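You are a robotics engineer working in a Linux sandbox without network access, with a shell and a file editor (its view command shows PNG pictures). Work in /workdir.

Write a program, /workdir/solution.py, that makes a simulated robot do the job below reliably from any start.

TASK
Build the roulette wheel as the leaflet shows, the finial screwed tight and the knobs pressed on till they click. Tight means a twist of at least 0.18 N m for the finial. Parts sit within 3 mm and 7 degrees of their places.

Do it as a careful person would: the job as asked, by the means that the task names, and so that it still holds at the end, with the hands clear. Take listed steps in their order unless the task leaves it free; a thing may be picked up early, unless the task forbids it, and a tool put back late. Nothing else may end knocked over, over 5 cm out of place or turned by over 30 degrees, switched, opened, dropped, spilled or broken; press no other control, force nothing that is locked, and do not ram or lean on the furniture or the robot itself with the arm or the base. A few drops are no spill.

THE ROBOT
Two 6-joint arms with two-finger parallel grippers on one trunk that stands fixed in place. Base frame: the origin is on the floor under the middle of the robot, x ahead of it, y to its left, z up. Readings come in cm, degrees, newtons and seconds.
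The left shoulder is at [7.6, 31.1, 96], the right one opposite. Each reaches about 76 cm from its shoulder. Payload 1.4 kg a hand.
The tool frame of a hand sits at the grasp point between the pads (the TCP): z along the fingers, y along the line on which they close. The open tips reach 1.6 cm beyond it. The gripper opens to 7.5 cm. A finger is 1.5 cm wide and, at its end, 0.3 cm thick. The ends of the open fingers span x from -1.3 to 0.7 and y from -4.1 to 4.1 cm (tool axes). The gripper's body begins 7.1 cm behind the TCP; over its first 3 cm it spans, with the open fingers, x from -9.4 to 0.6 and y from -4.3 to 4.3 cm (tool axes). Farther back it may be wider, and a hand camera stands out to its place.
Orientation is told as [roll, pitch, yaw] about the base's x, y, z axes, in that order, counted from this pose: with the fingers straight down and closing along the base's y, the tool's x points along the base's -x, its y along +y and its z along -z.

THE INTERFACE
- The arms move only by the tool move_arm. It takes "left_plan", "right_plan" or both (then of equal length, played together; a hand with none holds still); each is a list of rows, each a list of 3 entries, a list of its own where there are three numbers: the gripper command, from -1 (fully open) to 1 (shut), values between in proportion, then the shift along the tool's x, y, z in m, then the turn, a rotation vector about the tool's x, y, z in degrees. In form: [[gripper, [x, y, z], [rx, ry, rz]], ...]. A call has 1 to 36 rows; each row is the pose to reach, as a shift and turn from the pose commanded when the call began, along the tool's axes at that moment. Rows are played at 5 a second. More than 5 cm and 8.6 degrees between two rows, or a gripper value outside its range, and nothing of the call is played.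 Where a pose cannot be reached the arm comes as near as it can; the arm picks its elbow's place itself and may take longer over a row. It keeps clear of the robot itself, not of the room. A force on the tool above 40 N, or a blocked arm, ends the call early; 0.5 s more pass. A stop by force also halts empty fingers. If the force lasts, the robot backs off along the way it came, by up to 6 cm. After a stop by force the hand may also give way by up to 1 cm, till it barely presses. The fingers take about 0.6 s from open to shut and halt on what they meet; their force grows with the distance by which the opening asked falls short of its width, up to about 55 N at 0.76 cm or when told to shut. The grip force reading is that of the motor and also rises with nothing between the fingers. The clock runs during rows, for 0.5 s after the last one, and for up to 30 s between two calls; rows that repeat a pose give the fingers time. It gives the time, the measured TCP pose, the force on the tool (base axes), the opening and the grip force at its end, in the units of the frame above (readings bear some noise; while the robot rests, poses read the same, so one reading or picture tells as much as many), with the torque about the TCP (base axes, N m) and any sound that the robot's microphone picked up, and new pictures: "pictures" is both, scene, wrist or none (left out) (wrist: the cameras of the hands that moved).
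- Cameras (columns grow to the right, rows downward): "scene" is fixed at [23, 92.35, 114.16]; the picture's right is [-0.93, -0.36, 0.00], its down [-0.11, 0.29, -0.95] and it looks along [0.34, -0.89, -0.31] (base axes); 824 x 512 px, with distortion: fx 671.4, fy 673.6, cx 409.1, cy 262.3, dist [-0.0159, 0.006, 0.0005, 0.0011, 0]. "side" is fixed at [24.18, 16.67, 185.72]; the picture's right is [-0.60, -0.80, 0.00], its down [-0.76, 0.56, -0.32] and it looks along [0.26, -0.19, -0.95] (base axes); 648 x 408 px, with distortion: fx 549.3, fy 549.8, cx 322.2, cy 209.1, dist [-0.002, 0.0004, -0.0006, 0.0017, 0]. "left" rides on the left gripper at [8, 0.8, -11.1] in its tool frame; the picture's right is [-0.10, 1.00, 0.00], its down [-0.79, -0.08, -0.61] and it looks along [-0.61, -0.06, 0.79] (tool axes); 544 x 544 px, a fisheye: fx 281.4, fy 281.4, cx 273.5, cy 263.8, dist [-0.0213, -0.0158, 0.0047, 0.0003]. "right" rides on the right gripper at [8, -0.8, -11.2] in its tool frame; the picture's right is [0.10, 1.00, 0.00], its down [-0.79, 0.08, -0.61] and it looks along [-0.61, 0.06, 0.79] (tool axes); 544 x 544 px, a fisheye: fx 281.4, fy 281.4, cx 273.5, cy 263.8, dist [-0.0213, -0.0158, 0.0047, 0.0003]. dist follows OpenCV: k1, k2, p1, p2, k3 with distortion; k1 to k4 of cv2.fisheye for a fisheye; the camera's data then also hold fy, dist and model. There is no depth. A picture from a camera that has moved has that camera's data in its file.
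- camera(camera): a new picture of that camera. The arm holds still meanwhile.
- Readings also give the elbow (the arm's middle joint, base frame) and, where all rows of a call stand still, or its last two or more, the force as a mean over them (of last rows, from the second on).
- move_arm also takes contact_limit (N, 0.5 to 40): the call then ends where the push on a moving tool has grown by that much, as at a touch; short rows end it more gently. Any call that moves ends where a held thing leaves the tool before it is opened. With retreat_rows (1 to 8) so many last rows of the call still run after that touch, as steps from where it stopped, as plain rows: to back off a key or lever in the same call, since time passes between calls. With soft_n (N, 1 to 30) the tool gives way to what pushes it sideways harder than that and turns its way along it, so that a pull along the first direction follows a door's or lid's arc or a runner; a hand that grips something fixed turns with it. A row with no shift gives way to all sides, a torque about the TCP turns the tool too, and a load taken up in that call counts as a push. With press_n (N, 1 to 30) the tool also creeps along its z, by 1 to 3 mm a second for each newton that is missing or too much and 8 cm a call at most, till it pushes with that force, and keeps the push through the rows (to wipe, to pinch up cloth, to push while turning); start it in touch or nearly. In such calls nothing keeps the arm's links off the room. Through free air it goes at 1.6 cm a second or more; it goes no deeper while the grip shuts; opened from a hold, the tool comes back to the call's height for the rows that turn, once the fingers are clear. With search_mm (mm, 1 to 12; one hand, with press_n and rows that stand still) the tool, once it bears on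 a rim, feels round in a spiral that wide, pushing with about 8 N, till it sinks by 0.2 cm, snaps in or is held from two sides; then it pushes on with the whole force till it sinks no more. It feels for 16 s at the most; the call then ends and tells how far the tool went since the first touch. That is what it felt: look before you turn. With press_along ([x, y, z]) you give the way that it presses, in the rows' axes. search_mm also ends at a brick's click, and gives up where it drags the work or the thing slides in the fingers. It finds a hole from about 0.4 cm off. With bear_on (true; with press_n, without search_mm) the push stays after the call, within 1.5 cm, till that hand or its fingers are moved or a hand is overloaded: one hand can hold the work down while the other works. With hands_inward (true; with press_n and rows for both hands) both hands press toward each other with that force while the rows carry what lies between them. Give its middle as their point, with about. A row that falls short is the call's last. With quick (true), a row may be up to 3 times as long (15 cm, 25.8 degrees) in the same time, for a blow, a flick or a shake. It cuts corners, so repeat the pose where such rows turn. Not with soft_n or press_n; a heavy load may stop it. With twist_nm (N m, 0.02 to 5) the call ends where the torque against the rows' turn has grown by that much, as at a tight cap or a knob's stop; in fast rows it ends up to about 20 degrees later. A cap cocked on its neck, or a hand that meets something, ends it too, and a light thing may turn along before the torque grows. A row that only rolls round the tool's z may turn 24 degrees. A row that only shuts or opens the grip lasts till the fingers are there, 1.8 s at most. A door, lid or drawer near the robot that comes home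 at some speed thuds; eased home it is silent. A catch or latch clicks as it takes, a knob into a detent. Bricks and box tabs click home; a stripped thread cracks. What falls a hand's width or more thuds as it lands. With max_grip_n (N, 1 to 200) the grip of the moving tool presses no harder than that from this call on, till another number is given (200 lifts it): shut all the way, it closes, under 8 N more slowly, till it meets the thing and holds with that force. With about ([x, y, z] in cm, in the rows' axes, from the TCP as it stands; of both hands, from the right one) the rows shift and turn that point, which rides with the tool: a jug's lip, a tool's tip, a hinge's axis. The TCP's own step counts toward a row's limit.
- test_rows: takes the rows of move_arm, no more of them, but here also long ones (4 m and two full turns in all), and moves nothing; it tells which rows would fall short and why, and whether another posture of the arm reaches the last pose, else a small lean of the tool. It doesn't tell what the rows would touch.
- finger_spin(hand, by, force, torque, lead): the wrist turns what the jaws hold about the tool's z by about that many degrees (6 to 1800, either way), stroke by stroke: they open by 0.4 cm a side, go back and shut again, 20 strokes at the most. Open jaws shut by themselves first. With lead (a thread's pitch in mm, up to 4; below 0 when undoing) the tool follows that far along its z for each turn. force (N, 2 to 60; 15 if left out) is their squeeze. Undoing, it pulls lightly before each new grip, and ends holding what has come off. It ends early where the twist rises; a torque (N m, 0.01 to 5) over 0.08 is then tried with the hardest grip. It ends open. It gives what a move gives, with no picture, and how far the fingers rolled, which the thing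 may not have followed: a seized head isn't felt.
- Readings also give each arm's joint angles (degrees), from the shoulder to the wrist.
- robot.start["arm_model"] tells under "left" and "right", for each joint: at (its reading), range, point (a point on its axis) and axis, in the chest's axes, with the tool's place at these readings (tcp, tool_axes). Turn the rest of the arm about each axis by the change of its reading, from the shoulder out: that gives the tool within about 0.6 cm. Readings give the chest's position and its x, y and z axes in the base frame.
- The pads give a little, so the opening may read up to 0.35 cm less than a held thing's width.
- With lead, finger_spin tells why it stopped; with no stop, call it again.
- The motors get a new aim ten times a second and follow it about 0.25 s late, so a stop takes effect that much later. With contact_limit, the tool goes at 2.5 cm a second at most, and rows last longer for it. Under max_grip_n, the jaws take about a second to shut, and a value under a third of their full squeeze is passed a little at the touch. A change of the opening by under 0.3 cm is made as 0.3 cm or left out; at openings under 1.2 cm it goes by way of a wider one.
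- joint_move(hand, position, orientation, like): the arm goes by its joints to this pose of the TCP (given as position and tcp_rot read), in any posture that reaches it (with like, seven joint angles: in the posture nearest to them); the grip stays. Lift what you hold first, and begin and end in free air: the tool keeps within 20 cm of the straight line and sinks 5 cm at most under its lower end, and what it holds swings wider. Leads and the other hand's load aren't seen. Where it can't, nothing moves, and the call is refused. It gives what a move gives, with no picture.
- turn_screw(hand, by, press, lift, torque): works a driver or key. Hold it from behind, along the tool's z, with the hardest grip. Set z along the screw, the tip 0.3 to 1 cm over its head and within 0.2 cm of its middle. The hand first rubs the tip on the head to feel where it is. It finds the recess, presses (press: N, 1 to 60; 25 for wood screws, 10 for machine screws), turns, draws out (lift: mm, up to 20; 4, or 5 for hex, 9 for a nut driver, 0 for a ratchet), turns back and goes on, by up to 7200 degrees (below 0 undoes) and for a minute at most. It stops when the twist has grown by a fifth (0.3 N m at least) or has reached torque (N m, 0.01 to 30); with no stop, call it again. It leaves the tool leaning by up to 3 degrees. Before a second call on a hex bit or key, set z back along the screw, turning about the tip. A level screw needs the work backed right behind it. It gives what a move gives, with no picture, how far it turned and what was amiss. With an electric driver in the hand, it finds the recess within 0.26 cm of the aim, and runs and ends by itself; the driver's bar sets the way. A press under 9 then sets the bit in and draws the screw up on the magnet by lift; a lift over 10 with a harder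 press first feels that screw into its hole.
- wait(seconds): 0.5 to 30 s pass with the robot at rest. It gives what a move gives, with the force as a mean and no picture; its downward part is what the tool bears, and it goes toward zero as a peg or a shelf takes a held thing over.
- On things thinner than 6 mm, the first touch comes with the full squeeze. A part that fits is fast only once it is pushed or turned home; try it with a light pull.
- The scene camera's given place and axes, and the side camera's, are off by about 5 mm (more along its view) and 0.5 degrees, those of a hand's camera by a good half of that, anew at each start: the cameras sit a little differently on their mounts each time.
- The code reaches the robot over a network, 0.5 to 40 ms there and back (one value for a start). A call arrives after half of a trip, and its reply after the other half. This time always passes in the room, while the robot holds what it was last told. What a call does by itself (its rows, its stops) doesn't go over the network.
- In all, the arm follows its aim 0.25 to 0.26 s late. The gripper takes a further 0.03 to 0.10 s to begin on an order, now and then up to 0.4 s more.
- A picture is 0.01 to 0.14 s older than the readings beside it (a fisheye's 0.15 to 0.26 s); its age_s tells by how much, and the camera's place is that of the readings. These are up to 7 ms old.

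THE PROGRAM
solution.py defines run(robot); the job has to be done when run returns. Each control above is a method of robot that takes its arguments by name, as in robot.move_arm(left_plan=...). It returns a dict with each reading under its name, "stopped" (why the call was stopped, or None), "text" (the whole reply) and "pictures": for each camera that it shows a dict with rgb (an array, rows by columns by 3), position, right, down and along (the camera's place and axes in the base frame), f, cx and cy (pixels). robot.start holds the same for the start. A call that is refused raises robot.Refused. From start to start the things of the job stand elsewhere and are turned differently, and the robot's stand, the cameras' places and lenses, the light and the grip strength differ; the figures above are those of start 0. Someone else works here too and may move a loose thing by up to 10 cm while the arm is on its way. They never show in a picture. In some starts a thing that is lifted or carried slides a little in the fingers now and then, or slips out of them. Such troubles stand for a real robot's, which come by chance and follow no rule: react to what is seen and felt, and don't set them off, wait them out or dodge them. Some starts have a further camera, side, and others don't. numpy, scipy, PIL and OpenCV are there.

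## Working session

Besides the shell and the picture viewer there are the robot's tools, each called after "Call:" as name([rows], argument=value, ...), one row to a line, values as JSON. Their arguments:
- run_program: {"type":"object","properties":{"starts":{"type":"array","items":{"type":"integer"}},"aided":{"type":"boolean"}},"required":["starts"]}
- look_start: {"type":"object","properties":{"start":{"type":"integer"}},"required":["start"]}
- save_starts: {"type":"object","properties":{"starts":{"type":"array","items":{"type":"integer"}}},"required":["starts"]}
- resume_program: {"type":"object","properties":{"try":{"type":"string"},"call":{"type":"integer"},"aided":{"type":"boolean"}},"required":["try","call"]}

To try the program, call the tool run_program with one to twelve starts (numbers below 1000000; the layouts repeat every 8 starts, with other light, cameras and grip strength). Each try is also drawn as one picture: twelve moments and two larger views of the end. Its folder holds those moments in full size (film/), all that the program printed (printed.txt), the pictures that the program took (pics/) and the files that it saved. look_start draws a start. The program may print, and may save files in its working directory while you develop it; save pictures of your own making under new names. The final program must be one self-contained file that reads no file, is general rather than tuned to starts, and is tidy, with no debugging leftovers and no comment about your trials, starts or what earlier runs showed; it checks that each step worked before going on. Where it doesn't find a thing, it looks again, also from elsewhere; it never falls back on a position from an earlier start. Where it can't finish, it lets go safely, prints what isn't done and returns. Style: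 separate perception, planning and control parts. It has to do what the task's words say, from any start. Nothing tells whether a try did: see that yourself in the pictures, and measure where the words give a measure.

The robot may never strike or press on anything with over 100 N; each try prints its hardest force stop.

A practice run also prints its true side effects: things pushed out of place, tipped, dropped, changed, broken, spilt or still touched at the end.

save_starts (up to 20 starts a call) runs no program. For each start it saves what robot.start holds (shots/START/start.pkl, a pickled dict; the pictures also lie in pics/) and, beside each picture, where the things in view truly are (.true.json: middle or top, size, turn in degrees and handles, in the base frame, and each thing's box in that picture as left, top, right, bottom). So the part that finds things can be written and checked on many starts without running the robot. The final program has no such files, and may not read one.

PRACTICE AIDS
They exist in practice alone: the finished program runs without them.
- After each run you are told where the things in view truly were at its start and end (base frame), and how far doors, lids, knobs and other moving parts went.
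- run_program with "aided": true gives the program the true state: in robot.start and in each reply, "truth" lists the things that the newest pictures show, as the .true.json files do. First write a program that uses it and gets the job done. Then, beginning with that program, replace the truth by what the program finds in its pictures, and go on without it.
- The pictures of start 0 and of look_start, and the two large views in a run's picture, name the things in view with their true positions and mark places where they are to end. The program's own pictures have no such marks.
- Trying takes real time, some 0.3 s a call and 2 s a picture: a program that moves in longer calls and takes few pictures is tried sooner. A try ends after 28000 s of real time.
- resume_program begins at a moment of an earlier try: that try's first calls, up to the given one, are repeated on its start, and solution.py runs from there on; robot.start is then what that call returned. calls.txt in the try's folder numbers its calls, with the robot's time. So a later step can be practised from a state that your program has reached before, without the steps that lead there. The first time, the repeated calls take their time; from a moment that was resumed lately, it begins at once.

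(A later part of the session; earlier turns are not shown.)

Call:
run_program(starts=[232,225,227,228,229,230])

```text
start 232: the program ran to its end; ended at 812 s after 393 calls; force stops 0; side effects: none; picture: runs/057_start232/film.png
truly, at the start (base frame, cm): roulette bowl middle [59.9, 4.3, 76.8], turned -91.0 degrees; ball bearing middle [49.1, 28.5, 74.5], turned -85.0 degrees; roulette rotor middle [67.3, -22.5, 79.0], turned -92.0 degrees; turret middle [42.5, 28.5, 75.7], turned -119.0 degrees; handle cross middle [65.0, 27.5, 74.7], turned -45.0 degrees; ball deflector middle [48.8, -19.2, 76.0], turned -89.0 degrees; ball deflector middle [48.9, -23.8, 76.0], turned -89.0 degrees; ball deflector middle [48.9, -28.4, 76.0], turned -89.0 degrees; ball deflector middle [49.0, -33.0, 76.0], turned -89.0 degrees; ball deflector middle [53.8, -19.2, 76.0], turned -89.0 degrees; ball deflector middle [53.9, -23.8, 76.0], turned -89.0 degrees; ball deflector middle [53.9, -28.4, 76.0], turned -89.0 degrees; ball deflector middle [54.0, -33.0, 76.0], turned -89.0 degrees; finial middle [46.6, 34.2, 75.7], turned -92.0 degrees; handle knob middle [55.1, 36.3, 74.9], turned -79.0 degrees; handle knob middle [56.8, 44.1, 74.9], turned -95.0 degrees
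truly, at the end (base frame, cm): roulette bowl middle [59.9, 4.3, 76.8], turned -91.0 degrees; ball bearing middle [58.9, 27.4, 74.5], turned 139.0 degrees; roulette rotor middle [67.3, -22.5, 79.0], turned -92.0 degrees; turret middle [41.5, 51.8, 75.7], turned 46.0 degrees; handle cross middle [64.8, 27.6, 74.7], turned -45.0 degrees; ball deflector middle [48.8, -19.2, 76.0], turned -89.0 degrees; ball deflector middle [48.9, -23.8, 76.0], turned -89.0 degrees; ball deflector middle [48.9, -28.4, 76.0], turned -89.0 degrees; ball deflector middle [49.0, -33.0, 76.0], turned -89.0 degrees; ball deflector middle [53.8, -19.2, 76.0], turned -89.0 degrees; ball deflector middle [53.9, -23.8, 76.0], turned -89.0 degrees; ball deflector middle [53.9, -28.4, 76.0], turned -89.0 degrees; ball deflector middle [54.0, -33.0, 76.0], turned -89.0 degrees; finial middle [47.3, 65.3, 75.7], turned -150.0 degrees; handle knob middle [55.1, 36.3, 74.9], turned -79.0 degrees; handle knob middle [56.8, 44.1, 74.9], turned -95.0 degrees

start 225: the program ran to its end; ended at 720 s after 320 calls; force stops 0; side effects: none; picture: runs/057_start225/film.png
truly, at the start (base frame, cm): roulette bowl middle [47.4, 4.2, 76.8], turned -45.0 degrees; ball bearing middle [17.7, 12.0, 74.5], turned -66.0 degrees; roulette rotor middle [71.6, -11.0, 79.0], turned -41.0 degrees; turret middle [27.6, 14.7, 75.7], turned -43.0 degrees; handle cross middle [33.5, 22.9, 74.7], turned -23.0 degrees; ball deflector middle [53.6, -22.8, 76.0], turned -48.0 degrees; ball deflector middle [56.7, -26.2, 76.0], turned -48.0 degrees; ball deflector middle [59.8, -29.6, 76.0], turned -48.0 degrees; ball deflector middle [62.8, -33.0, 76.0], turned -48.0 degrees; ball deflector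 middle [57.3, -19.4, 76.0], turned -48.0 degrees; ball deflector middle [60.4, -22.9, 76.0], turned -48.0 degrees; ball deflector middle [63.5, -26.3, 76.0], turned -48.0 degrees; ball deflector middle [66.6, -29.7, 76.0], turned -48.0 degrees; finial middle [23.7, 7.0, 75.7], turned -18.0 degrees; handle knob middle [17.4, 20.2, 74.9], turned -43.0 degrees; handle knob middle [20.9, 18.1, 74.9], turned -16.0 degrees
truly, at the end (base frame, cm): roulette bowl middle [47.4, 4.2, 76.8], turned -45.0 degrees; ball bearing middle [17.7, 12.0, 74.5], turned -66.0 degrees; roulette rotor middle [71.6, -11.0, 79.0], turned -41.0 degrees; turret middle [28.3, 17.3, 75.7], turned -50.0 degrees; handle cross middle [33.5, 22.7, 74.7], turned -23.0 degrees; ball deflector middle [53.6, -22.8, 76.0], turned -48.0 degrees; ball deflector middle [56.7, -26.2, 76.0], turned -48.0 degrees; ball deflector middle [59.8, -29.6, 76.0], turned -48.0 degrees; ball deflector middle [62.8, -33.0, 76.0], turned -48.0 degrees; ball deflector middle [57.3, -19.4, 76.0], turned -48.0 degrees; ball deflector middle [60.4, -22.9, 76.0], turned -48.0 degrees; ball deflector middle [63.5, -26.3, 76.0], turned -48.0 degrees; ball deflector middle [66.6, -29.7, 76.0], turned -48.0 degrees; finial middle [16.3, -10.4, 6.3], turned 74.0 degrees; handle knob middle [17.4, 20.2, 74.9], turned -43.0 degrees; handle knob middle [20.9, 18.1, 74.9], turned -16.0 degrees

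start 227: the program ran to its end; ended at 764 s after 336 calls; force stops 0; side effects: none; picture: runs/057_start227/film.png
truly, at the start (base frame, cm): roulette bowl middle [32.9, -30.8, 76.8], turned -89.0 degrees; ball bearing middle [22.3, -5.6, 74.5], turned -118.0 degrees; roulette rotor middle [42.8, -61.1, 79.0], turned -94.0 degrees; turret middle [29.3, -6.4, 75.7], turned -73.0 degrees; handle cross middle [42.5, -4.9, 74.7], turned -10.0 degrees; ball deflector middle [20.3, -52.5, 76.0], turned -84.0 degrees; ball deflector middle [20.7, -57.1, 76.0], turned -84.0 degrees; ball deflector middle [21.2, -61.7, 76.0], turned -84.0 degrees; ball deflector middle [21.6, -66.3, 76.0], turned -84.0 degrees; ball deflector middle [25.3, -52.0, 76.0], turned -84.0 degrees; ball deflector middle [25.7, -56.6, 76.0], turned -84.0 degrees; ball deflector middle [26.2, -61.2, 76.0], turned -84.0 degrees; ball deflector middle [26.6, -65.8, 76.0], turned -84.0 degrees; finial middle [21.7, 2.2, 75.7], turned -79.0 degrees; handle knob middle [33.5, -3.7, 74.9], turned -86.0 degrees; handle knob middle [40.5, 9.4, 74.9], turned -102.0 degrees
truly, at the end (base frame, cm): roulette bowl middle [32.9, -30.8, 76.8], turned -89.0 degrees; ball bearing middle [22.3, -5.6, 74.5], turned -118.0 degrees; roulette rotor middle [42.8, -61.1, 79.0], turned -94.0 degrees; turret middle [28.8, -11.5, 75.7], turned -72.0 degrees; handle cross middle [42.5, -4.8, 74.7], turned -9.0 degrees; ball deflector middle [20.3, -52.5, 76.0], turned -84.0 degrees; ball deflector middle [20.7, -57.1, 76.0], turned -84.0 degrees; ball deflector middle [21.2, -61.7, 76.0], turned -84.0 degrees; ball deflector middle [21.6, -66.3, 76.0], turned -84.0 degrees; ball deflector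 middle [25.3, -52.0, 76.0], turned -84.0 degrees; ball deflector middle [25.7, -56.6, 76.0], turned -84.0 degrees; ball deflector middle [26.2, -61.2, 76.0], turned -84.0 degrees; ball deflector middle [26.6, -65.8, 76.0], turned -84.0 degrees; finial middle [22.5, -5.9, 76.7], turned -98.0 degrees; handle knob middle [28.4, -7.3, 74.7], turned 136.0 degrees; handle knob middle [40.5, 9.4, 74.9], turned -102.0 degrees

start 228: the program ran to its end; ended at 565 s after 241 calls; force stops 0; side effects: none; picture: runs/057_start228/film.png
truly, at the start (base frame, cm): roulette bowl middle [45.7, 2.4, 76.8], turned -46.0 degrees; ball bearing middle [22.5, 9.0, 74.5], turned -54.0 degrees; roulette rotor middle [72.7, -15.3, 79.0], turned -39.0 degrees; turret middle [26.4, 15.0, 75.7], turned -63.0 degrees; handle cross middle [33.6, 23.0, 74.7], turned 0.0 degrees; ball deflector middle [50.3, -26.1, 76.0], turned -41.0 degrees; ball deflector middle [53.8, -29.1, 76.0], turned -41.0 degrees; ball deflector middle [57.3, -32.1, 76.0], turned -41.0 degrees; ball deflector middle [60.7, -35.1, 76.0], turned -41.0 degrees; ball deflector middle [53.6, -22.3, 76.0], turned -41.0 degrees; ball deflector middle [57.0, -25.3, 76.0], turned -41.0 degrees; ball deflector middle [60.5, -28.3, 76.0], turned -41.0 degrees; ball deflector middle [64.0, -31.3, 76.0], turned -41.0 degrees; finial middle [18.4, 5.9, 75.7], turned -54.0 degrees; handle knob middle [18.1, 15.0, 74.9], turned -52.0 degrees; handle knob middle [24.1, 35.5, 74.9], turned -17.0 degrees
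truly, at the end (base frame, cm): roulette bowl middle [45.7, 2.4, 76.8], turned -46.0 degrees; ball bearing middle [24.6, 20.2, 74.5], turned 71.0 degrees; roulette rotor middle [72.7, -15.3, 79.0], turned -39.0 degrees; turret middle [39.1, 55.5, 75.7], turned 149.0 degrees; handle cross middle [33.9, 23.4, 74.7], turned 7.0 degrees; ball deflector middle [50.3, -26.1, 76.0], turned -41.0 degrees; ball deflector middle [53.8, -29.1, 76.0], turned -41.0 degrees; ball deflector middle [57.3, -32.1, 76.0], turned -41.0 degrees; ball deflector middle [60.7, -35.1, 76.0], turned -41.0 degrees; ball deflector middle [53.6, -22.3, 76.0], turned -41.0 degrees; ball deflector middle [57.0, -25.3, 76.0], turned -41.0 degrees; ball deflector middle [60.5, -28.3, 76.0], turned -41.0 degrees; ball deflector middle [64.0, -31.3, 76.0], turned -41.0 degrees; finial middle [18.4, 5.9, 75.7], turned -54.0 degrees; handle knob middle [18.1, 15.0, 74.9], turned -52.0 degrees; handle knob middle [24.1, 35.5, 74.9], turned -17.0 degrees

start 229: the program ran to its end; ended at 1021 s after 465 calls; force stops 0; side effects: none; picture: runs/057_start229/film.png
truly, at the start (base frame, cm): roulette bowl middle [32.8, -30.3, 76.8], turned -91.0 degrees; ball bearing middle [24.6, -5.4, 74.5], turned -119.0 degrees; roulette rotor middle [43.0, -58.8, 79.0], turned -90.0 degrees; turret middle [29.2, -11.8, 75.7], turned -83.0 degrees; handle cross middle [45.7, -6.5, 74.7], turned -51.0 degrees; ball deflector middle [24.5, -50.3, 76.0], turned -104.0 degrees; ball deflector middle [23.3, -54.7, 76.0], turned -104.0 degrees; ball deflector middle [22.2, -59.2, 76.0], turned -104.0 degrees; ball deflector middle [21.0, -63.6, 76.0], turned -104.0 degrees; ball deflector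 middle [29.3, -51.5, 76.0], turned -104.0 degrees; ball deflector middle [28.2, -56.0, 76.0], turned -104.0 degrees; ball deflector middle [27.0, -60.4, 76.0], turned -104.0 degrees; ball deflector middle [25.9, -64.9, 76.0], turned -104.0 degrees; finial middle [19.9, -11.7, 75.7], turned -106.0 degrees; handle knob middle [30.9, -2.9, 74.9], turned -66.0 degrees; handle knob middle [17.0, -5.1, 74.9], turned -126.0 degrees
truly, at the end (base frame, cm): roulette bowl middle [32.8, -30.3, 76.8], turned -91.0 degrees; ball bearing middle [48.8, 29.3, 74.5], turned 179.0 degrees; roulette rotor middle [43.0, -58.8, 79.0], turned -90.0 degrees; turret middle [29.5, -13.5, 75.7], turned -90.0 degrees; handle cross middle [45.7, -6.5, 74.7], turned -51.0 degrees; ball deflector middle [24.5, -50.3, 76.0], turned -104.0 degrees; ball deflector middle [23.3, -54.7, 76.0], turned -104.0 degrees; ball deflector middle [22.2, -59.2, 76.0], turned -104.0 degrees; ball deflector middle [21.0, -63.6, 76.0], turned -104.0 degrees; ball deflector middle [29.3, -51.5, 76.0], turned -104.0 degrees; ball deflector middle [28.2, -56.0, 76.0], turned -104.0 degrees; ball deflector middle [27.0, -60.4, 76.0], turned -104.0 degrees; ball deflector middle [25.9, -64.9, 76.0], turned -104.0 degrees; finial middle [5.7, 20.0, 5.6], turned -13.0 degrees; handle knob middle [30.9, -2.9, 74.9], turned -66.0 degrees; handle knob middle [17.0, -5.1, 74.9], turned -126.0 degrees

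start 230: the program ran to its end; ended at 1105 s after 470 calls; force stops 0; side effects: none; picture: runs/057_start230/film.png
truly, at the start (base frame, cm): roulette bowl middle [47.5, 4.5, 76.8], turned -43.0 degrees; ball bearing middle [22.4, 11.8, 74.5], turned -20.0 degrees; roulette rotor middle [71.6, -14.8, 79.0], turned -51.0 degrees; turret middle [27.0, 14.7, 75.7], turned -44.0 degrees; handle cross middle [34.8, 28.4, 74.7], turned 2.0 degrees; ball deflector middle [51.2, -22.8, 76.0], turned -54.0 degrees; ball deflector middle [53.9, -26.5, 76.0], turned -54.0 degrees; ball deflector middle [56.7, -30.2, 76.0], turned -54.0 degrees; ball deflector middle [59.4, -33.9, 76.0], turned -54.0 degrees; ball deflector middle [55.2, -19.9, 76.0], turned -54.0 degrees; ball deflector middle [58.0, -23.6, 76.0], turned -54.0 degrees; ball deflector middle [60.7, -27.3, 76.0], turned -54.0 degrees; ball deflector middle [63.4, -31.0, 76.0], turned -54.0 degrees; finial middle [20.5, 2.8, 75.7], turned -9.0 degrees; handle knob middle [18.2, 20.9, 74.9], turned -31.0 degrees; handle knob middle [19.8, 16.8, 74.9], turned -56.0 degrees
truly, at the end (base frame, cm): roulette bowl middle [42.3, -1.1, 76.8], turned -43.0 degrees; ball bearing middle [30.0, 12.6, 74.5], turned 107.0 degrees; roulette rotor middle [71.6, -14.8, 79.0], turned -51.0 degrees; turret middle [31.3, 17.8, 75.3], turned -83.0 degrees; handle cross middle [34.8, 28.6, 74.7], turned 2.0 degrees; ball deflector middle [51.2, -22.8, 76.0], turned -54.0 degrees; ball deflector middle [53.9, -26.5, 76.0], turned -54.0 degrees; ball deflector middle [56.7, -30.2, 76.0], turned -54.0 degrees; ball deflector middle [59.4, -33.9, 76.0], turned -54.0 degrees; ball deflector middle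 [55.2, -19.9, 76.0], turned -54.0 degrees; ball deflector middle [58.0, -23.6, 76.0], turned -54.0 degrees; ball deflector middle [60.7, -27.3, 76.0], turned -54.0 degrees; ball deflector middle [63.4, -31.0, 76.0], turned -54.0 degrees; finial middle [26.4, 1.4, 75.0], turned 136.0 degrees; handle knob middle [18.2, 20.9, 74.9], turned -31.0 degrees; handle knob middle [19.8, 16.8, 74.9], turned -56.0 degrees
```

```bash
cd /workdir; for s in 232 225 227 228 229 230; do echo "== $s"; grep "TROUBLE\|DROP\|stray\|PLAN\|set down\|SLID\|STOP\|STATE" runs/057_start$s/notes.txt | sed 's/ \[0\.[0-9 .]*\]$//' | cut -c1-125 | awk '/stray/{n++; if(n>3) next} !/stray/{n=0} {print}'; done
```

```text
== 232
[83 157s] DROP turret [44.81 27.29 81.41]
[107 190s] stray turret [41.45 34.01 74.25] 4 0.89 [43.28 31.56 75.55] 99.19
[116 206s] stray turret [41.45 34.01 74.25] 4 0.86 [43.09 31.54 75.57] 98.52
[116 207s] PLAN turret left 6.3 lean 54 -24 [43.09 31.54] [42.   51.03 74.79] 20.00
[131 233s] set down turret [ 0.16 -0.02 -0.31] 19.81
[134 236s] STATE [('turret', [42.2, 51.0, 73.9], 0)]
[145 251s] DROP knob [49.62 37.86 81.34]
[169 281s] stray knob [54.38 39.58 74.25] 4 0.99 [54.68 39.63 74.8 ] 86.86
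[178 297s] stray knob [54.38 39.58 74.25] 4 0.99 [54.65 39.64 74.77] 86.95
[178 297s] PLAN knob left 4.4 lean 50 -17 [54.65 39.64] [40.25 19.85 74.5 ] 20.00
[193 320s] set down knob [ 0.13 -0.05  0.72] 20.22
[196 322s] STATE [('knob', [70.4, 37.9, 74.2], 0), ('knob', [57.3, 42.9, 74.2], 0), ('knob', [55.3, 35.1, 74.2], 0), ('knob',
[207 336s] DROP finial [47.97 33.2  80.99]
[231 366s] stray finial [51.22 30.44 74.25] 4 0.87 [50.43 31.81 75.21] 89.49
[240 381s] stray finial [51.22 30.44 74.25] 4 0.88 [50.43 31.76 75.38] 85.52
[240 381s] PLAN finial left 4.6 lean -18 48 [50.43 31.76] [47.73 63.85 74.69] 20.00
[255 408s] set down finial [ 0.18  0.14 -0.28] 19.57
[258 410s] STATE [('finial', [47.9, 64.0, 74.0], 0)]
[269 426s] DROP bearing [50.78 27.3  80.35]
[293 454s] stray bearing [59.29 26.27 74.25] 4 0.93 [59.02 26.11 74.  ] 0.19
[302 466s] stray bearing [59.29 26.27 74.25] 4 0.88 [59.1  26.16 73.95] 0.41
[302 466s] STATE [('bearing', [59.1, 26.2, 74.0], 0)]
[313 479s] DROP knob [41.65 19.48 80.8 ]
[337 507s] stray knob [38.68 25.03 74.25] 4 0.95 [38.81 24.99 74.08] 0.79
[346 517s] stray knob [38.68 25.03 74.25] 4 0.98 [38.79 25.04 74.2 ] 0.60
[346 517s] STATE [('knob', [38.8, 25.0, 74.2], 0), ('knob', [70.4, 37.9, 74.2], 0), ('knob', [57.3, 42.9, 74.2], 0), ('knob',
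[358 530s] DROP cross [64.75 26.15 77.88]
[392 562s] STATE [('cross', [64.9, 26.2, 74.2], 0)]
== 225
[85 160s] DROP turret [27.4  17.39 82.22]
[110 198s] stray turret [27.68 17.13 74.62] 4 0.94 [27.53 17.49 74.54] 0.36
[119 222s] stray turret [27.68 17.13 74.62] 4 0.95 [27.55 17.47 74.44] 0.33
[119 222s] STATE [('turret', [27.5, 17.5, 74.4], 0)]
[130 240s] TROUBLE the left arm was stopped: out of reach play:2325 <settle:2343 <real_run:3206
[144 268s] DROP finial [23.74  8.46 82.52]
[166 301s] stray finial [28.55 13.08 74.62] 4 0.87 [27.78 12.29 75.86] 86.88
[175 317s] stray finial [28.55 13.08 74.62] 4 0.90 [27.82 12.21 75.64] 86.24
[180 323s] set down knob [ 0.1   0.05 -0.56] 0.17
[183 331s] PLAN finial right 9.6 lean 12 8 [27.82 12.21] [26.   -2.9  75.92] 90.00
[199 356s] set down finial [-0.05  0.25 -0.23] 90.09
[202 359s] PLAN finial right 4.7 lean -30 40 [25.95 -2.65] [ 41.73 -20.15  75.06] 20.00
[213 373s] STOPPED move_arm stopped in row 6 (right hand): the held thing left the tool; the commanded pose is now the measur
[213 373s] TROUBLE the finial slipped out of the fingers play:2323 <follow:2329 <travel:2386 <go:2391 <set_down:2657
[236 408s] stray finial [43.84  3.92 75.72] 3 0.56 [44.29  3.32 77.31] 91.35
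[236 413s] stray finial [32.84  9.42 80.32] 4 0.68 [32.3  11.21 81.91] 101.11
[236 415s] stray finial [32.09  4.67 80.32] 3 0.66 [33.06  4.38 82.27] 100.20
[268 472s] STATE [('finial', [17.0, 12.0, 74.6], 0)]
[272 481s] TROUBLE the knob is not where it was look:2582 <approach:2603 <take:2615 <real_run:3203
[285 497s] DROP cross [32.73 22.89 78.63]
[319 536s] STATE [('cross', [32.6, 23.0, 74.6], 0)]
== 227
[75 159s] TROUBLE the turret is not where it was look:2582 <approach:2603 <take:2615 <real_run:3203
[89 177s] DROP knob [35.22 -4.8  81.21]
[114 214s] stray knob [ 29.75 -10.61  74.43] 4 0.66 [ 30.68 -11.3   74.23] 3.40
[114 218s] stray knob [45.25 -3.61 74.43] 4 0.00 [45.25 -3.61 74.43] 0.00
[114 220s] stray knob [ 43.25 -19.86  80.13] 2 0.73 [ 41.91 -19.72  80.74] 85.89
[182 346s] STATE [('knob', [41.3, 9.8, 74.4], 0), ('knob', [29.2, -7.3, 74.4], 0), ('knob', [48.0, 5.9, 74.4], 0), ('knob', [
[197 372s] TROUBLE the left arm was stopped: out of reach play:2325 <settle:2343 <real_run:3206
[203 380s] SLID 0.69 1.00 [-0.19  0.09 -0.02  1.33  0.25  0.1 ]
[203 380s] TROUBLE the bearing is not where it was look:2582 <approach:2603 <take:2615 <real_run:3203
[210 389s] SLID 0.60 0.82 [ 0.08  0.18  0.07 -1.4   1.51 -0.08]
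[212 393s] SLID 0.75 0.79
[216 399s] DROP knob [28.27  0.27 80.07]
[240 433s] stray knob [27.83  0.91 74.43] 4 0.94 [28.23  0.47 74.73] 86.62
[249 448s] stray knob [27.83  0.91 74.43] 4 0.96 [28.18  0.51 74.73] 86.44
[249 451s] PLAN knob left 9.8 lean 12 16 [28.18  0.51] [50.85 32.   75.18] 90.00
[264 473s] set down knob [ 0.03  0.13 -0.46] 90.14
[267 475s] PLAN knob left 4.9 lean 46 -25 [50.88 32.13] [48.15 26.25 74.68] 20.00
[285 497s] set down knob [ 0.03  0.07 -0.66] 20.18
[288 499s] STATE [('knob', [41.3, 9.8, 74.4], 0), ('knob', [29.2, -7.3, 74.4], 0), ('knob', [48.0, 5.9, 74.4], 0), ('knob', [
[300 513s] DROP cross [43.64 -4.39 79.12]
[335 549s] STATE [('cross', [43.4, -4.5, 74.4], 0)]
== 228
[82 160s] DROP turret [26.93 17.06 81.35]
[107 200s] stray turret [31.45 19.09 74.18] 4 0.83 [31.97 19.78 75.69] 99.17
[116 223s] stray turret [31.45 19.09 74.18] 4 0.67 [33.43 16.48 75.22] 91.91
[116 227s] stray turret [32.95 16.84 74.18] 4 0.83 [31.96 19.66 75.53] 97.21
[125 254s] PLAN turret left 12.7 lean 22 23 [32.02 19.73] [42.51 37.43 75.84] 98.00
[140 280s] set down turret [ 0.14 -0.   -0.26] 97.93
[143 283s] PLAN turret left 5.7 lean -22 55 [42.66 37.42] [37.49 55.11 74.73] 20.00
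[158 304s] set down turret [ 0.35  0.24 -0.2 ] 19.12
[161 307s] STATE [('turret', [37.8, 55.3, 74.0], 0)]
[172 322s] TROUBLE the left arm was stopped: out of reach play:2325 <settle:2343 <real_run:3206
[177 334s] TROUBLE the knob sits askew in the fingers look:2577 <approach:2594 <take:2615 <real_run:3203
[191 355s] DROP bearing [23.25 10.28 80.63]
[213 385s] stray bearing [24.22 20.55 74.18] 4 0.88 [24.18 20.34 74.19] 1.41
[222 403s] stray bearing [24.22 20.55 74.18] 4 0.93 [24.2  20.4  74.14] 0.40
[227 411s] set down knob [ 0.12  0.24 -0.07] 0.40
[230 413s] STATE [('bearing', [24.2, 20.4, 74.1], 0)]
[233 417s] TROUBLE the knob is not where it was look:2582 <approach:2603 <take:2615 <real_run:3203
[238 423s] TROUBLE the cross is not where it was look:2582 <approach:2603 <take:2615 <real_run:3203
== 229
[84 174s] DROP turret [ 29.23 -13.75  82.3 ]
[109 211s] stray turret [ 29.46 -13.2   74.7 ] 4 0.92 [ 29.21 -13.17  74.76] 0.36
[118 230s] stray turret [ 29.46 -13.2   74.7 ] 4 0.89 [ 29.29 -13.21  74.89] 0.34
[118 230s] STATE [('turret', [29.3, -13.2, 74.9], 0)]
[130 249s] DROP knob [45.56  6.58 82.05]
[154 280s] stray knob [46.33  5.04 74.7 ] 4 0.73 [46.47  5.14 74.73] 13.52
[163 296s] stray knob [46.33  5.04 74.7 ] 4 0.97 [45.94  5.36 74.9 ] 89.68
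[163 300s] PLAN knob left 9.5 lean 8 8 [45.94  5.36] [35.58  8.74 75.45] 90.00
[178 322s] set down knob [ 0.08 -0.1  -0.6 ] 89.81
[181 326s] PLAN knob left 4.7 lean -22 48 [35.65  8.64] [41.75 10.15 74.96] 20.00
[197 349s] set down knob [ 0.15 -0.03 -0.55] 19.88
[200 352s] STATE [('knob', [16.6, -5.2, 74.7], 0), ('knob', [30.4, -2.8, 74.7], 0), ('knob', [24.5, 1.4, 74.7], 0), ('knob', 
[217 381s] DROP finial [ 22.4  -10.43  80.01]
[239 414s] stray finial [ 39.14 -17.67  80.3 ] 4 0.67 [ 40.83 -18.45  81.63] 90.87
[239 415s] stray finial [15.14 -3.17 74.7 ] 3 0.75 [16.36 -3.76 75.41] 85.49
[239 418s] stray finial [15.14 -3.17 74.7 ] 3 0.75 [16.36 -3.76 75.41] 85.49
[257 463s] NOPLAN finial [14.88 -9.42 76.15]
[257 463s] STATE [('finial', [14.9, -9.4, 76.2], 94)]
[268 479s] DROP bearing [24.77 -3.77 80.91]
[289 507s] stray bearing [28.05  4.46 74.7 ] 4 0.87 [27.67  3.68 76.28] 89.56
[299 523s] stray bearing [28.05  4.46 74.7 ] 4 0.86 [28.29  3.96 75.86] 89.41
[299 526s] PLAN bearing left 9.9 lean 9 8 [28.29  3.96] [41.1 24.  76.3] 90.00
[314 548s] set down bearing [ 0.08  0.05 -0.66] 89.91
[317 550s] PLAN bearing left 4.6 lean -22 48 [41.18 24.05] [47.69 30.   75.25] 20.00
[332 569s] set down bearing [-0.05  0.02 -0.7 ] 20.26
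[335 572s] STATE [('bearing', [47.6, 30.0, 74.0], 0)]
[346 585s] DROP knob [43.08  9.59 81.36]
[370 610s] stray knob [45.32 15.82 74.7 ] 4 0.98 [45.99 15.76 74.91] 90.76
[379 623s] stray knob [45.32 15.82 74.7 ] 4 0.94 [45.95 15.91 74.82] 88.31
[379 623s] PLAN knob left 4.6 lean 44 -24 [45.95 15.91] [40.29 18.   74.96] 20.00
[389 633s] TROUBLE a place cannot be got at route:1675 <travel:2385 <go:2391 <set_down:2657 <put:2650
[396 644s] set down knob [ 0.39 -0.27 -0.02] 89.06
[399 647s] PLAN knob left 4.8 lean 45 -25 [46.69 15.78] [42.25 12.15 74.96] 20.00
[414 667s] set down knob [-0.14  0.04 -0.88] 19.93
[417 669s] STATE [('knob', [16.6, -5.2, 74.7], 0), ('knob', [30.4, -2.8, 74.7], 0), ('knob', [24.5, 1.4, 74.7], 0), ('knob', 
[429 684s] DROP cross [45.42 -6.04 79.31]
[464 723s] STATE [('cross', [45.3, -6.1, 74.7], 0)]
== 230
[84 165s] DROP turret [26.82 16.93 80.11]
[109 201s] stray turret [29.31 17.73 74.48] 4 0.86 [28.48 17.73 75.8 ] 99.53
[118 223s] stray turret [29.31 17.73 74.48] 4 0.75 [27.92 17.71 76.08] 95.47
[118 227s] stray turret [42.31  9.48 75.58] 4 0.76 [40.67 12.99 77.34] 98.27
[185 356s] STATE [('turret', [29.7, 17.9, 74.5], 0)]
[198 379s] DROP knob [24.28 19.88 81.47]
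[223 412s] stray knob [24.06 18.62 74.48] 4 0.94 [24.14 19.36 74.94] 85.74
[232 431s] stray knob [24.06 18.62 74.48] 4 0.97 [24.16 19.36 75.04] 86.87
[232 432s] PLAN knob right 6.2 lean 35 -32 [24.16 19.36] [ 44.   -20.29  74.74] 20.00
[248 459s] set down knob [ 0.18 -0.06 -0.42] 19.75
[251 461s] STATE [('knob', [21.1, 34.4, 74.5], 0), ('knob', [17.3, 21.3, 74.5], 0), ('knob', [18.9, 17.2, 74.5], 0), ('knob',
[268 482s] DROP finial [21.    2.86 82.05]
[287 507s] stray finial [24.75  1.18 74.48] 4 0.80 [24.86  1.49 75.08] 2.05
[296 518s] stray finial [24.75  1.18 74.48] 4 0.80 [25.15  0.45 75.45] 86.75
[296 520s] stray finial [30.5  -8.82 80.08] 3 0.77 [31.24 -8.88 79.84] 1.99
[336 584s] NOPLAN finial [25.15  0.45 75.45]
[336 584s] STATE [('finial', [25.2, 0.4, 75.4], 87)]
[347 597s] DROP bearing [22.57 12.69 81.94]
[368 620s] stray bearing [29.07 12.93 74.48] 4 0.89 [29.12 12.94 74.31] 0.69
[377 635s] stray bearing [29.07 12.93 74.48] 4 0.87 [29.14 12.94 74.42] 0.60
[377 635s] STATE [('bearing', [29.1, 12.9, 74.4], 0)]
[390 653s] DROP knob [ 45.41 -20.18  80.79]
[414 676s] stray knob [ 34.59 -15.45  74.48] 4 0.94 [ 33.07 -15.63  74.91] 86.95
[423 688s] stray knob [ 34.59 -15.45  74.48] 4 0.94 [ 33.18 -15.58  74.99] 87.25
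[423 688s] NOPLAN knob [ 33.18 -15.58  74.99]
[423 688s] STATE [('knob', [33.2, -15.6, 75.0], 87), ('knob', [21.1, 34.4, 74.5], 0), ('knob', [17.3, 21.3, 74.5], 0), ('knob
[435 702s] DROP cross [33.68 28.96 80.15]
[469 735s] STATE [('cross', [33.7, 29.1, 74.5], 0)]
```

```bash
cd /workdir; wc -l src/*; cat dev/build.sh; cat dev/final.py; ls runs | tail -5
```

```text
    24 src/00_head.py
   280 src/10_geometry.py
   321 src/20_models.py
   232 src/30_vision.py
   203 src/35_calibration.py
   193 src/37_table.py
   135 src/39_world.py
   143 src/40_strays.py
   159 src/50_space.py
   236 src/52_grasps.py
   188 src/53_wheel.py
    73 src/55_views.py
   160 src/60_arm.py
   111 src/70_cell.py
    74 src/75_seeker.py
   195 src/80_fitter.py
   166 src/85_turner.py
   173 src/90_job.py
  3066 total
#!/bin/bash
# usage: build.sh [extra code]   (dev build)
cd /workdir; (for f in src/*.py; do cat $f; echo; echo; done; cat dev/tail.py; echo "$1") > solution.py; python -m py_compile solution.py
"""builds the final file (no dev hooks) at the given path"""
import glob,re,sys,ast
parts=[open(f).read().strip('\n') for f in sorted(glob.glob('/workdir/src/*.py'))]
s='\n\n\n'.join(parts)+'\n'
s='\n'.join(l for l in s.split('\n') if not re.match(r'\s*(note|mark|keep_dev)\(',l))
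s=s.replace(', quiet=False','').replace(', quiet=True','').replace('self.odd = odd =','odd =')
tree=ast.parse(s)
for w in ('note(','mark(','keep_dev','quiet','sys.','where()'):
    for l in s.split('\n'):
        if re.search(r'(?<![\w.])'+re.escape(w),l): print('LEFT',l)
print('long lines:',sum(len(l)>120 for l in s.split('\n')),'of',s.count('\n'))
names=[n.id for n in ast.walk(tree) if isinstance(n,ast.Name) and isinstance(n.ctx,ast.Load)]+[n.attr for n in ast.walk(tree) if isinstance(n,ast.Attribute) and isinstance(n.ctx,ast.Load)]
defs=[n.name for n in ast.walk(tree) if isinstance(n,(ast.FunctionDef,ast.ClassDef))]+[a.asname or a.name for n in ast.walk(tree) if isinstance(n,(ast.Import,ast.ImportFrom)) for a in n.names]+[n.id for n in ast.walk(tree) if isinstance(n,ast.Name) and isinstance(n.ctx,ast.Store)]+[n.attr for n in ast.walk(tree) if isinstance(n,ast.Attribute) and isinstance(n.ctx,ast.Store)]
print('unused:',sorted({d for d in defs if d not in names and not d.startswith('_')}))
for f in ast.walk(tree):
    if isinstance(f,ast.FunctionDef):
        st={n.id for n in ast.walk(f) if isinstance(n,ast.Name) and isinstance(n.ctx,ast.Store)}|{a.arg for a in f.args.args}; ld={n.id for n in ast.walk(f) if isinstance(n,ast.Name) and isinstance(n.ctx,ast.Load)}
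        if st-ld-{'_','self'}: print('unused in',f.name,st-ld-{'_','self'})
open(sys.argv[1],'w').write(s)
057_start227
057_start228
057_start229
057_start230
057_start232
```

```bash
cd /workdir; cat src/40_strays.py src/75_seeker.py
```

```text
# ---- parts that have gone astray -------------------------------------------------------

class Ground:
    """The surfaces round a point on which a part may have come to lie: table, bowl, rotor and tray."""

    PACE, REACH = 0.25, 17.0

    def __init__(self, world, centre):
        self.world, steps = world, np.arange(-self.REACH, self.REACH, self.PACE)
        self.points = np.dstack([*np.meshgrid(centre[0] + steps, centre[1] + steps),
                                 np.full((len(steps),) * 2, world.height)])
        self.supports = [thing for thing in world.things if thing.kind in (A_BOWL, A_ROTOR, A_TRAY)]
        self.owners = np.full(self.points.shape[:2], -1)
        for (number, thing), level in itertools.product(enumerate(self.supports), np.arange(0.05, 6, 0.1)):
            inside = thing.kind.shape.distance(localise(thing.pose, self.points) * (1, 1, 0) + level * UP) <= 0
            inside &= thing.point[2] + level > self.points[..., 2]
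            self.points[inside, 2], self.owners[inside] = thing.point[2] + level + 0.05, number
        self.smooth = ~np.any([self._pattern(thing) for thing in self.supports], axis=0)

    def _pattern(self, thing):
        """The cells at which a surface has sharp corners of its own: slots, holes, pockets and the like."""
        local = localise(thing.pose, self.points)
        radii = np.hypot(local[..., 0], local[..., 1])
        if thing.kind is A_ROTOR:
            return (radii < 2.2) | (np.abs(radii - 7.4) < 2.3)
        places, reach = (SLOTS, (1.3, 0.95)) if thing.kind is A_BOWL else (TRAY_HOLES, (0.95, 0.65))
        marks = [(np.abs(localise(place, local)[..., :2]) < reach).all(axis=2) for place in places]
        return np.any(marks, axis=0) | (radii < 1.1) & (thing.kind is A_BOWL)

    def _layers(self, view):
        """For each cell: how much a view counts, how unlike its surface the hue is, and how sharp the corners are."""
        known = [thing for thing in self.world.things if thing.kind is not A_STRANGER]
        blockers = [(thing.kind.shape, thing.pose, 0.2 if thing in self.supports else 0.4) for thing in known]
        seen = view.shows(self.points.reshape(-1, 3) + 0.35 * UP, blockers).reshape(self.owners.shape)
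        seen &= (self.owners >= 0) | self.world.table.carries(self.points, 0.7)
        pixels = view.project(self.points + 0.35 * UP)
        odd, hues, slopes = (sample(image, pixels, cv2.INTER_LINEAR)
                             for image in (view.oddness, view.hues(), view.structure(1.5)))
        for number, thing in enumerate(self.supports):
            own = seen & (self.owners == number)
            radii = np.linalg.norm((self.points[own] - thing.point)[:, :2], axis=1) * (thing.kind is not A_TRAY)
            odd[own] = unlike_the_rest(hues[own], self.points[own], radii)
        total, uneven, skew = cv2.split(self.blurred(slopes * (seen & self.smooth)[..., None], 0.4))
        steepness = unit(view.eye - self.points)[..., 2] ** 4
        return seen * steepness * np.array([np.ones_like(odd), odd, np.sqrt(np.abs(total - np.hypot(uneven, skew)))])

    def blurred(self, cells, width):
        return cv2.GaussianBlur(cells, (0, 0), width / self.PACE)

    def spots(self, views, size):
        """The points at which the views agree that something unknown of some size lies, the most marked first."""
        weight, odd, corners = sum(map(self._layers, views)) + np.zeros((3, *self.owners.shape))
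        odd, corners = odd / (weight + 0.15), corners / (weight + 0.15)
        odd, corners = (np.maximum(self.blurred(cue, 0.45) - self.blurred(cue, 2.5), 0) for cue in (odd, corners))
        marked = self.blurred(np.where(self.smooth, np.sqrt(20 * corners * (odd + 0.1)), 0.5 * odd), size / 5)
        peaks = (marked >= cv2.dilate(marked, disc(2 / self.PACE))) & (marked > 0.12)
        note("marks", np.c_[self.points[peaks], marked[peaks]][np.argsort(-marked[peaks])][:5].round(2).tolist())
        return self.points[peaks][np.argsort(-marked[peaks])]


def unlike_the_rest(hues, points, radii):
    """From 0 to 1, how rare the hue of each point of a round surface is elsewhere at about its radius."""
    far, rings = np.zeros(len(hues)), np.round(radii * 2) / 2
    for ring in np.unique(rings):
        own, pool = rings == ring, np.flatnonzero(np.abs(radii - ring) < 0.6)
        pool = pool[::1 + len(pool) // 300]
        misfits = np.square((hues[own, None] - hues[pool]) / (0.1, 0.1, 0.35)).sum(axis=2)
        misfits[np.linalg.norm(points[own, None] - points[pool], axis=2) < 2.5] = np.inf
        far[own] = np.nan_to_num(np.sort(misfits, axis=1)[:, len(pool) // 30], posinf=0)
    return far ** 2 / (1 + far ** 2)


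def looks_down_on(world, view, spot):
    """Whether a view shows, from steeply above, what may lie at a spot."""
    above = spot[None] + 1.2 * UP
    blockers = [(shape, pose, margin) for shape, pose, margin in world.blockers(Thing(A_STRANGER, frame(spot)))
                if shape.distance(localise(pose, above))[0] > 0.2]
    return unit(view.eye - spot)[2] > 0.6 and view.shows(above, blockers)[0]


def views_down_on(world, views, spot):
    return sorted((view for view in views if looks_down_on(world, view, spot)),
                  key=lambda view: length(view.eye - spot))[:4]


def fit_in_views(world, views, thing, doubt):
    """Fits a thing to several views at once; gives its pose and how well the views bear that out."""
    tracker = Tracker(world, thing, doubt)
    for view in views * 2:
        tracker.update(view, quiet=True)
    matches = [locate(view, thing.looks, tracker.pose, spread(0.15, 0.1, DEG, DEG), world.blockers(thing))
               for view in views]
    shares = [match.share + 1e-6 for match in matches]
    return tracker.pose, np.average([match.score for match in matches], weights=shares) * min(1, 2.5 * max(shares))


def is_at_home(world, views, home):
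    """Whether some views show a part sitting in a seat or in a hole of the tray."""
    if not views:
        return False
    pose, score = fit_in_views(world, views, home, spread(0.3, 0.2, 3 * DEG, 3 * DEG))
    step = step_between(home.pose, pose)
    note("home", home.kind.name, score, step / np.repeat([1, DEG], 3))
    play = 1.8 if home.kind is A_FINIAL else 1.0
    return score > 0.72 and length(step[:2]) < 0.6 and abs(step[2]) < 0.4 * play and tilt_of(pose) < 7 * DEG * play


def is_plausible(world, part):
    """Whether a part rests on something, and is neither sunk in that nor in another part."""
    points = carry(part.pose, np.vstack([part.kind.waist * UP, part.kind.shape.corners]))
    gaps = np.min([points[:, 2] - world.height] + [shape.distance(localise(pose, points))
                                                   for shape, pose, _ in world.blockers(part)], axis=0)
    return gaps[0] > 0.1 and gaps.min() < 0.7


def fit_stray(world, views, kind, spot):
    """A part of a kind, standing or lying near a spot as best explains some views, and how well it does."""
    doubt, fits, guess = spread(0.6, 0.4, 6 * DEG, 8 * DEG), [], Thing(kind, frame(spot))
    blockers = world.blockers(guess)
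    for axes in (np.eye(3), *kind.falls) if views else ():
        poses = [kind.resting(spot, rot_z(yaw * DEG) @ axes) for yaw in range(0, 360, 15)]
        poses.sort(key=lambda pose: -sum(search(view, guess.looks, pose, doubt, blockers).score for view in views))
        fits += [fit_in_views(world, views, Thing(kind, pose), doubt) for pose in poses[:4]]
    pose, score = max((fit for fit in fits if is_plausible(world, Thing(kind, fit[0]))),
                      key=lambda fit: fit[1], default=(guess.pose, 0.0))
    note("stray", kind.name, spot, len(views), score, pose[:3, 3], tilt_of(pose) / DEG, np.array([fit[1] for fit in fits]))
    part = Thing(kind, pose if tilt_of(pose) > 10 * DEG else upright(pose[:3, 3], yaw_of(pose)))
    return part, score * (1 if len(views) > 1 else 0.9)


def likely_spots(world, views, kind, centre):
    """Where, round a point, some views suggest that a part of a kind is: in one of its homes, or astray."""
    for home in world.homes(kind):
        if apart(home.pose, frame(centre)) < Ground.REACH and is_at_home(world, views_down_on(world, views, home.point), home):
            yield home.point
    barely_seen = []
    for spot in Ground(world, centre).spots(views, kind.width)[:10]:
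        near = views_down_on(world, views, spot)
        if len(near) < 2:
            barely_seen.append(spot)
        elif fit_stray(world, near, kind, spot)[1] > 0.68:
            yield spot
    yield from barely_seen
class Seeker:
    """Finds a part that has fallen or been moved, however it lies, and lists it again."""

    def __init__(self, cell):
        self.cell, self.world = cell, cell.world

    def views(self, point, poses_for, floor=0.0):
        """Views from the poses that a function gives for an arm's space; the nearer arm is asked first."""
        views = []
        for arm in sorted(self.cell.arms, key=lambda arm: length(point - arm.model.base)):
            if len(views) < 2:
                poses = poses_for(Space(self.world, arm, floor=floor))
                views += [shot.view() for shot in self.cell.shots_from(arm, poses, floor, openings=[OPEN])]
        return views

    def examine(self, kind, spot, earlier):
        """Looks closely at a spot; gives the part that may be there, and how well that fits what is seen."""
        world = self.world
        homes = [home for home in world.homes(kind) if apart(home.pose, frame(spot)) < 1.5]
        guess = homes[0] if homes else Thing(kind, frame(spot))
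        close = self.views(spot, lambda space: close_poses(space, guess, 3, lambda view: looks_down_on(world, view, spot)))
        views = views_down_on(world, [*close, *earlier], spot)
        keep_dev(world, views, spot, kind)
        if homes and is_at_home(world, views, guess):
            return Thing(kind, guess.pose) if kind is A_KNOB else guess, 1.0
        return fit_stray(world, views, kind, spot)

    def found_among(self, kind, spots, earlier=()):
        """Examines spots in turn and lists the part where it fits best; gives False if it is at none of them."""
        part, score = None, 0.77
        for spot in itertools.islice(spots, 5):
            part, score = max((part, score), self.examine(kind, spot, earlier), key=lambda fit: fit[1])
            if score > 0.8:
                break
        if part:
            self.world.things = [part] + [thing for thing in self.world.things
                                          if thing.kind is not A_STRANGER or apart(thing.pose, part.pose) > 3]
        return part is not None

    def found_round(self, kind, point):
        """Looks first in a seat that is close to a point, and then from above at all that is round about."""
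        world = self.world
        if self.found_among(kind, [home.point for home in world.homes(kind) if apart(home.pose, frame(point)) < 2]):
            return True
        middle = np.r_[point[:2], world.height]
        views = self.views(point, lambda space: overhead_poses(space, middle), floor=5)
        keep_dev(world, views, point, kind)
        return self.found_among(kind, likely_spots(world, views, kind, point), views)

    def take_stock(self):
        shots = self.cell.overview()
        self.cell.find_bowl(shots)
        self.world.take_stock(shots)

    def find(self, kind, point):
        """Seeks a part round the point where it was last, and then everywhere."""
        world = self.world
        if kind in (A_ROTOR, A_CROSS) and apart(frame(point), world.bowl.pose) > 15:
            self.take_stock()
            if world.loose(kind):
                return
        if not self.found_round(kind, point):
            self.search_table(kind)

    def search_table(self, kind):
        """Seeks the parts of a kind all over the table, and then in the bowl and on the tray."""
        world = self.world
        self.take_stock()
        if len(world.loose(kind)) >= world.still_to_fit().count(kind):
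            return
        if self.found_among(kind, [stranger.point for stranger in world.loose(A_STRANGER)]):
            return
        if not any(self.found_round(kind, thing.point) for thing in [world.bowl] + world.loose(A_TRAY)):
            raise Trouble(f"the {kind.name} is nowhere to be seen")
```

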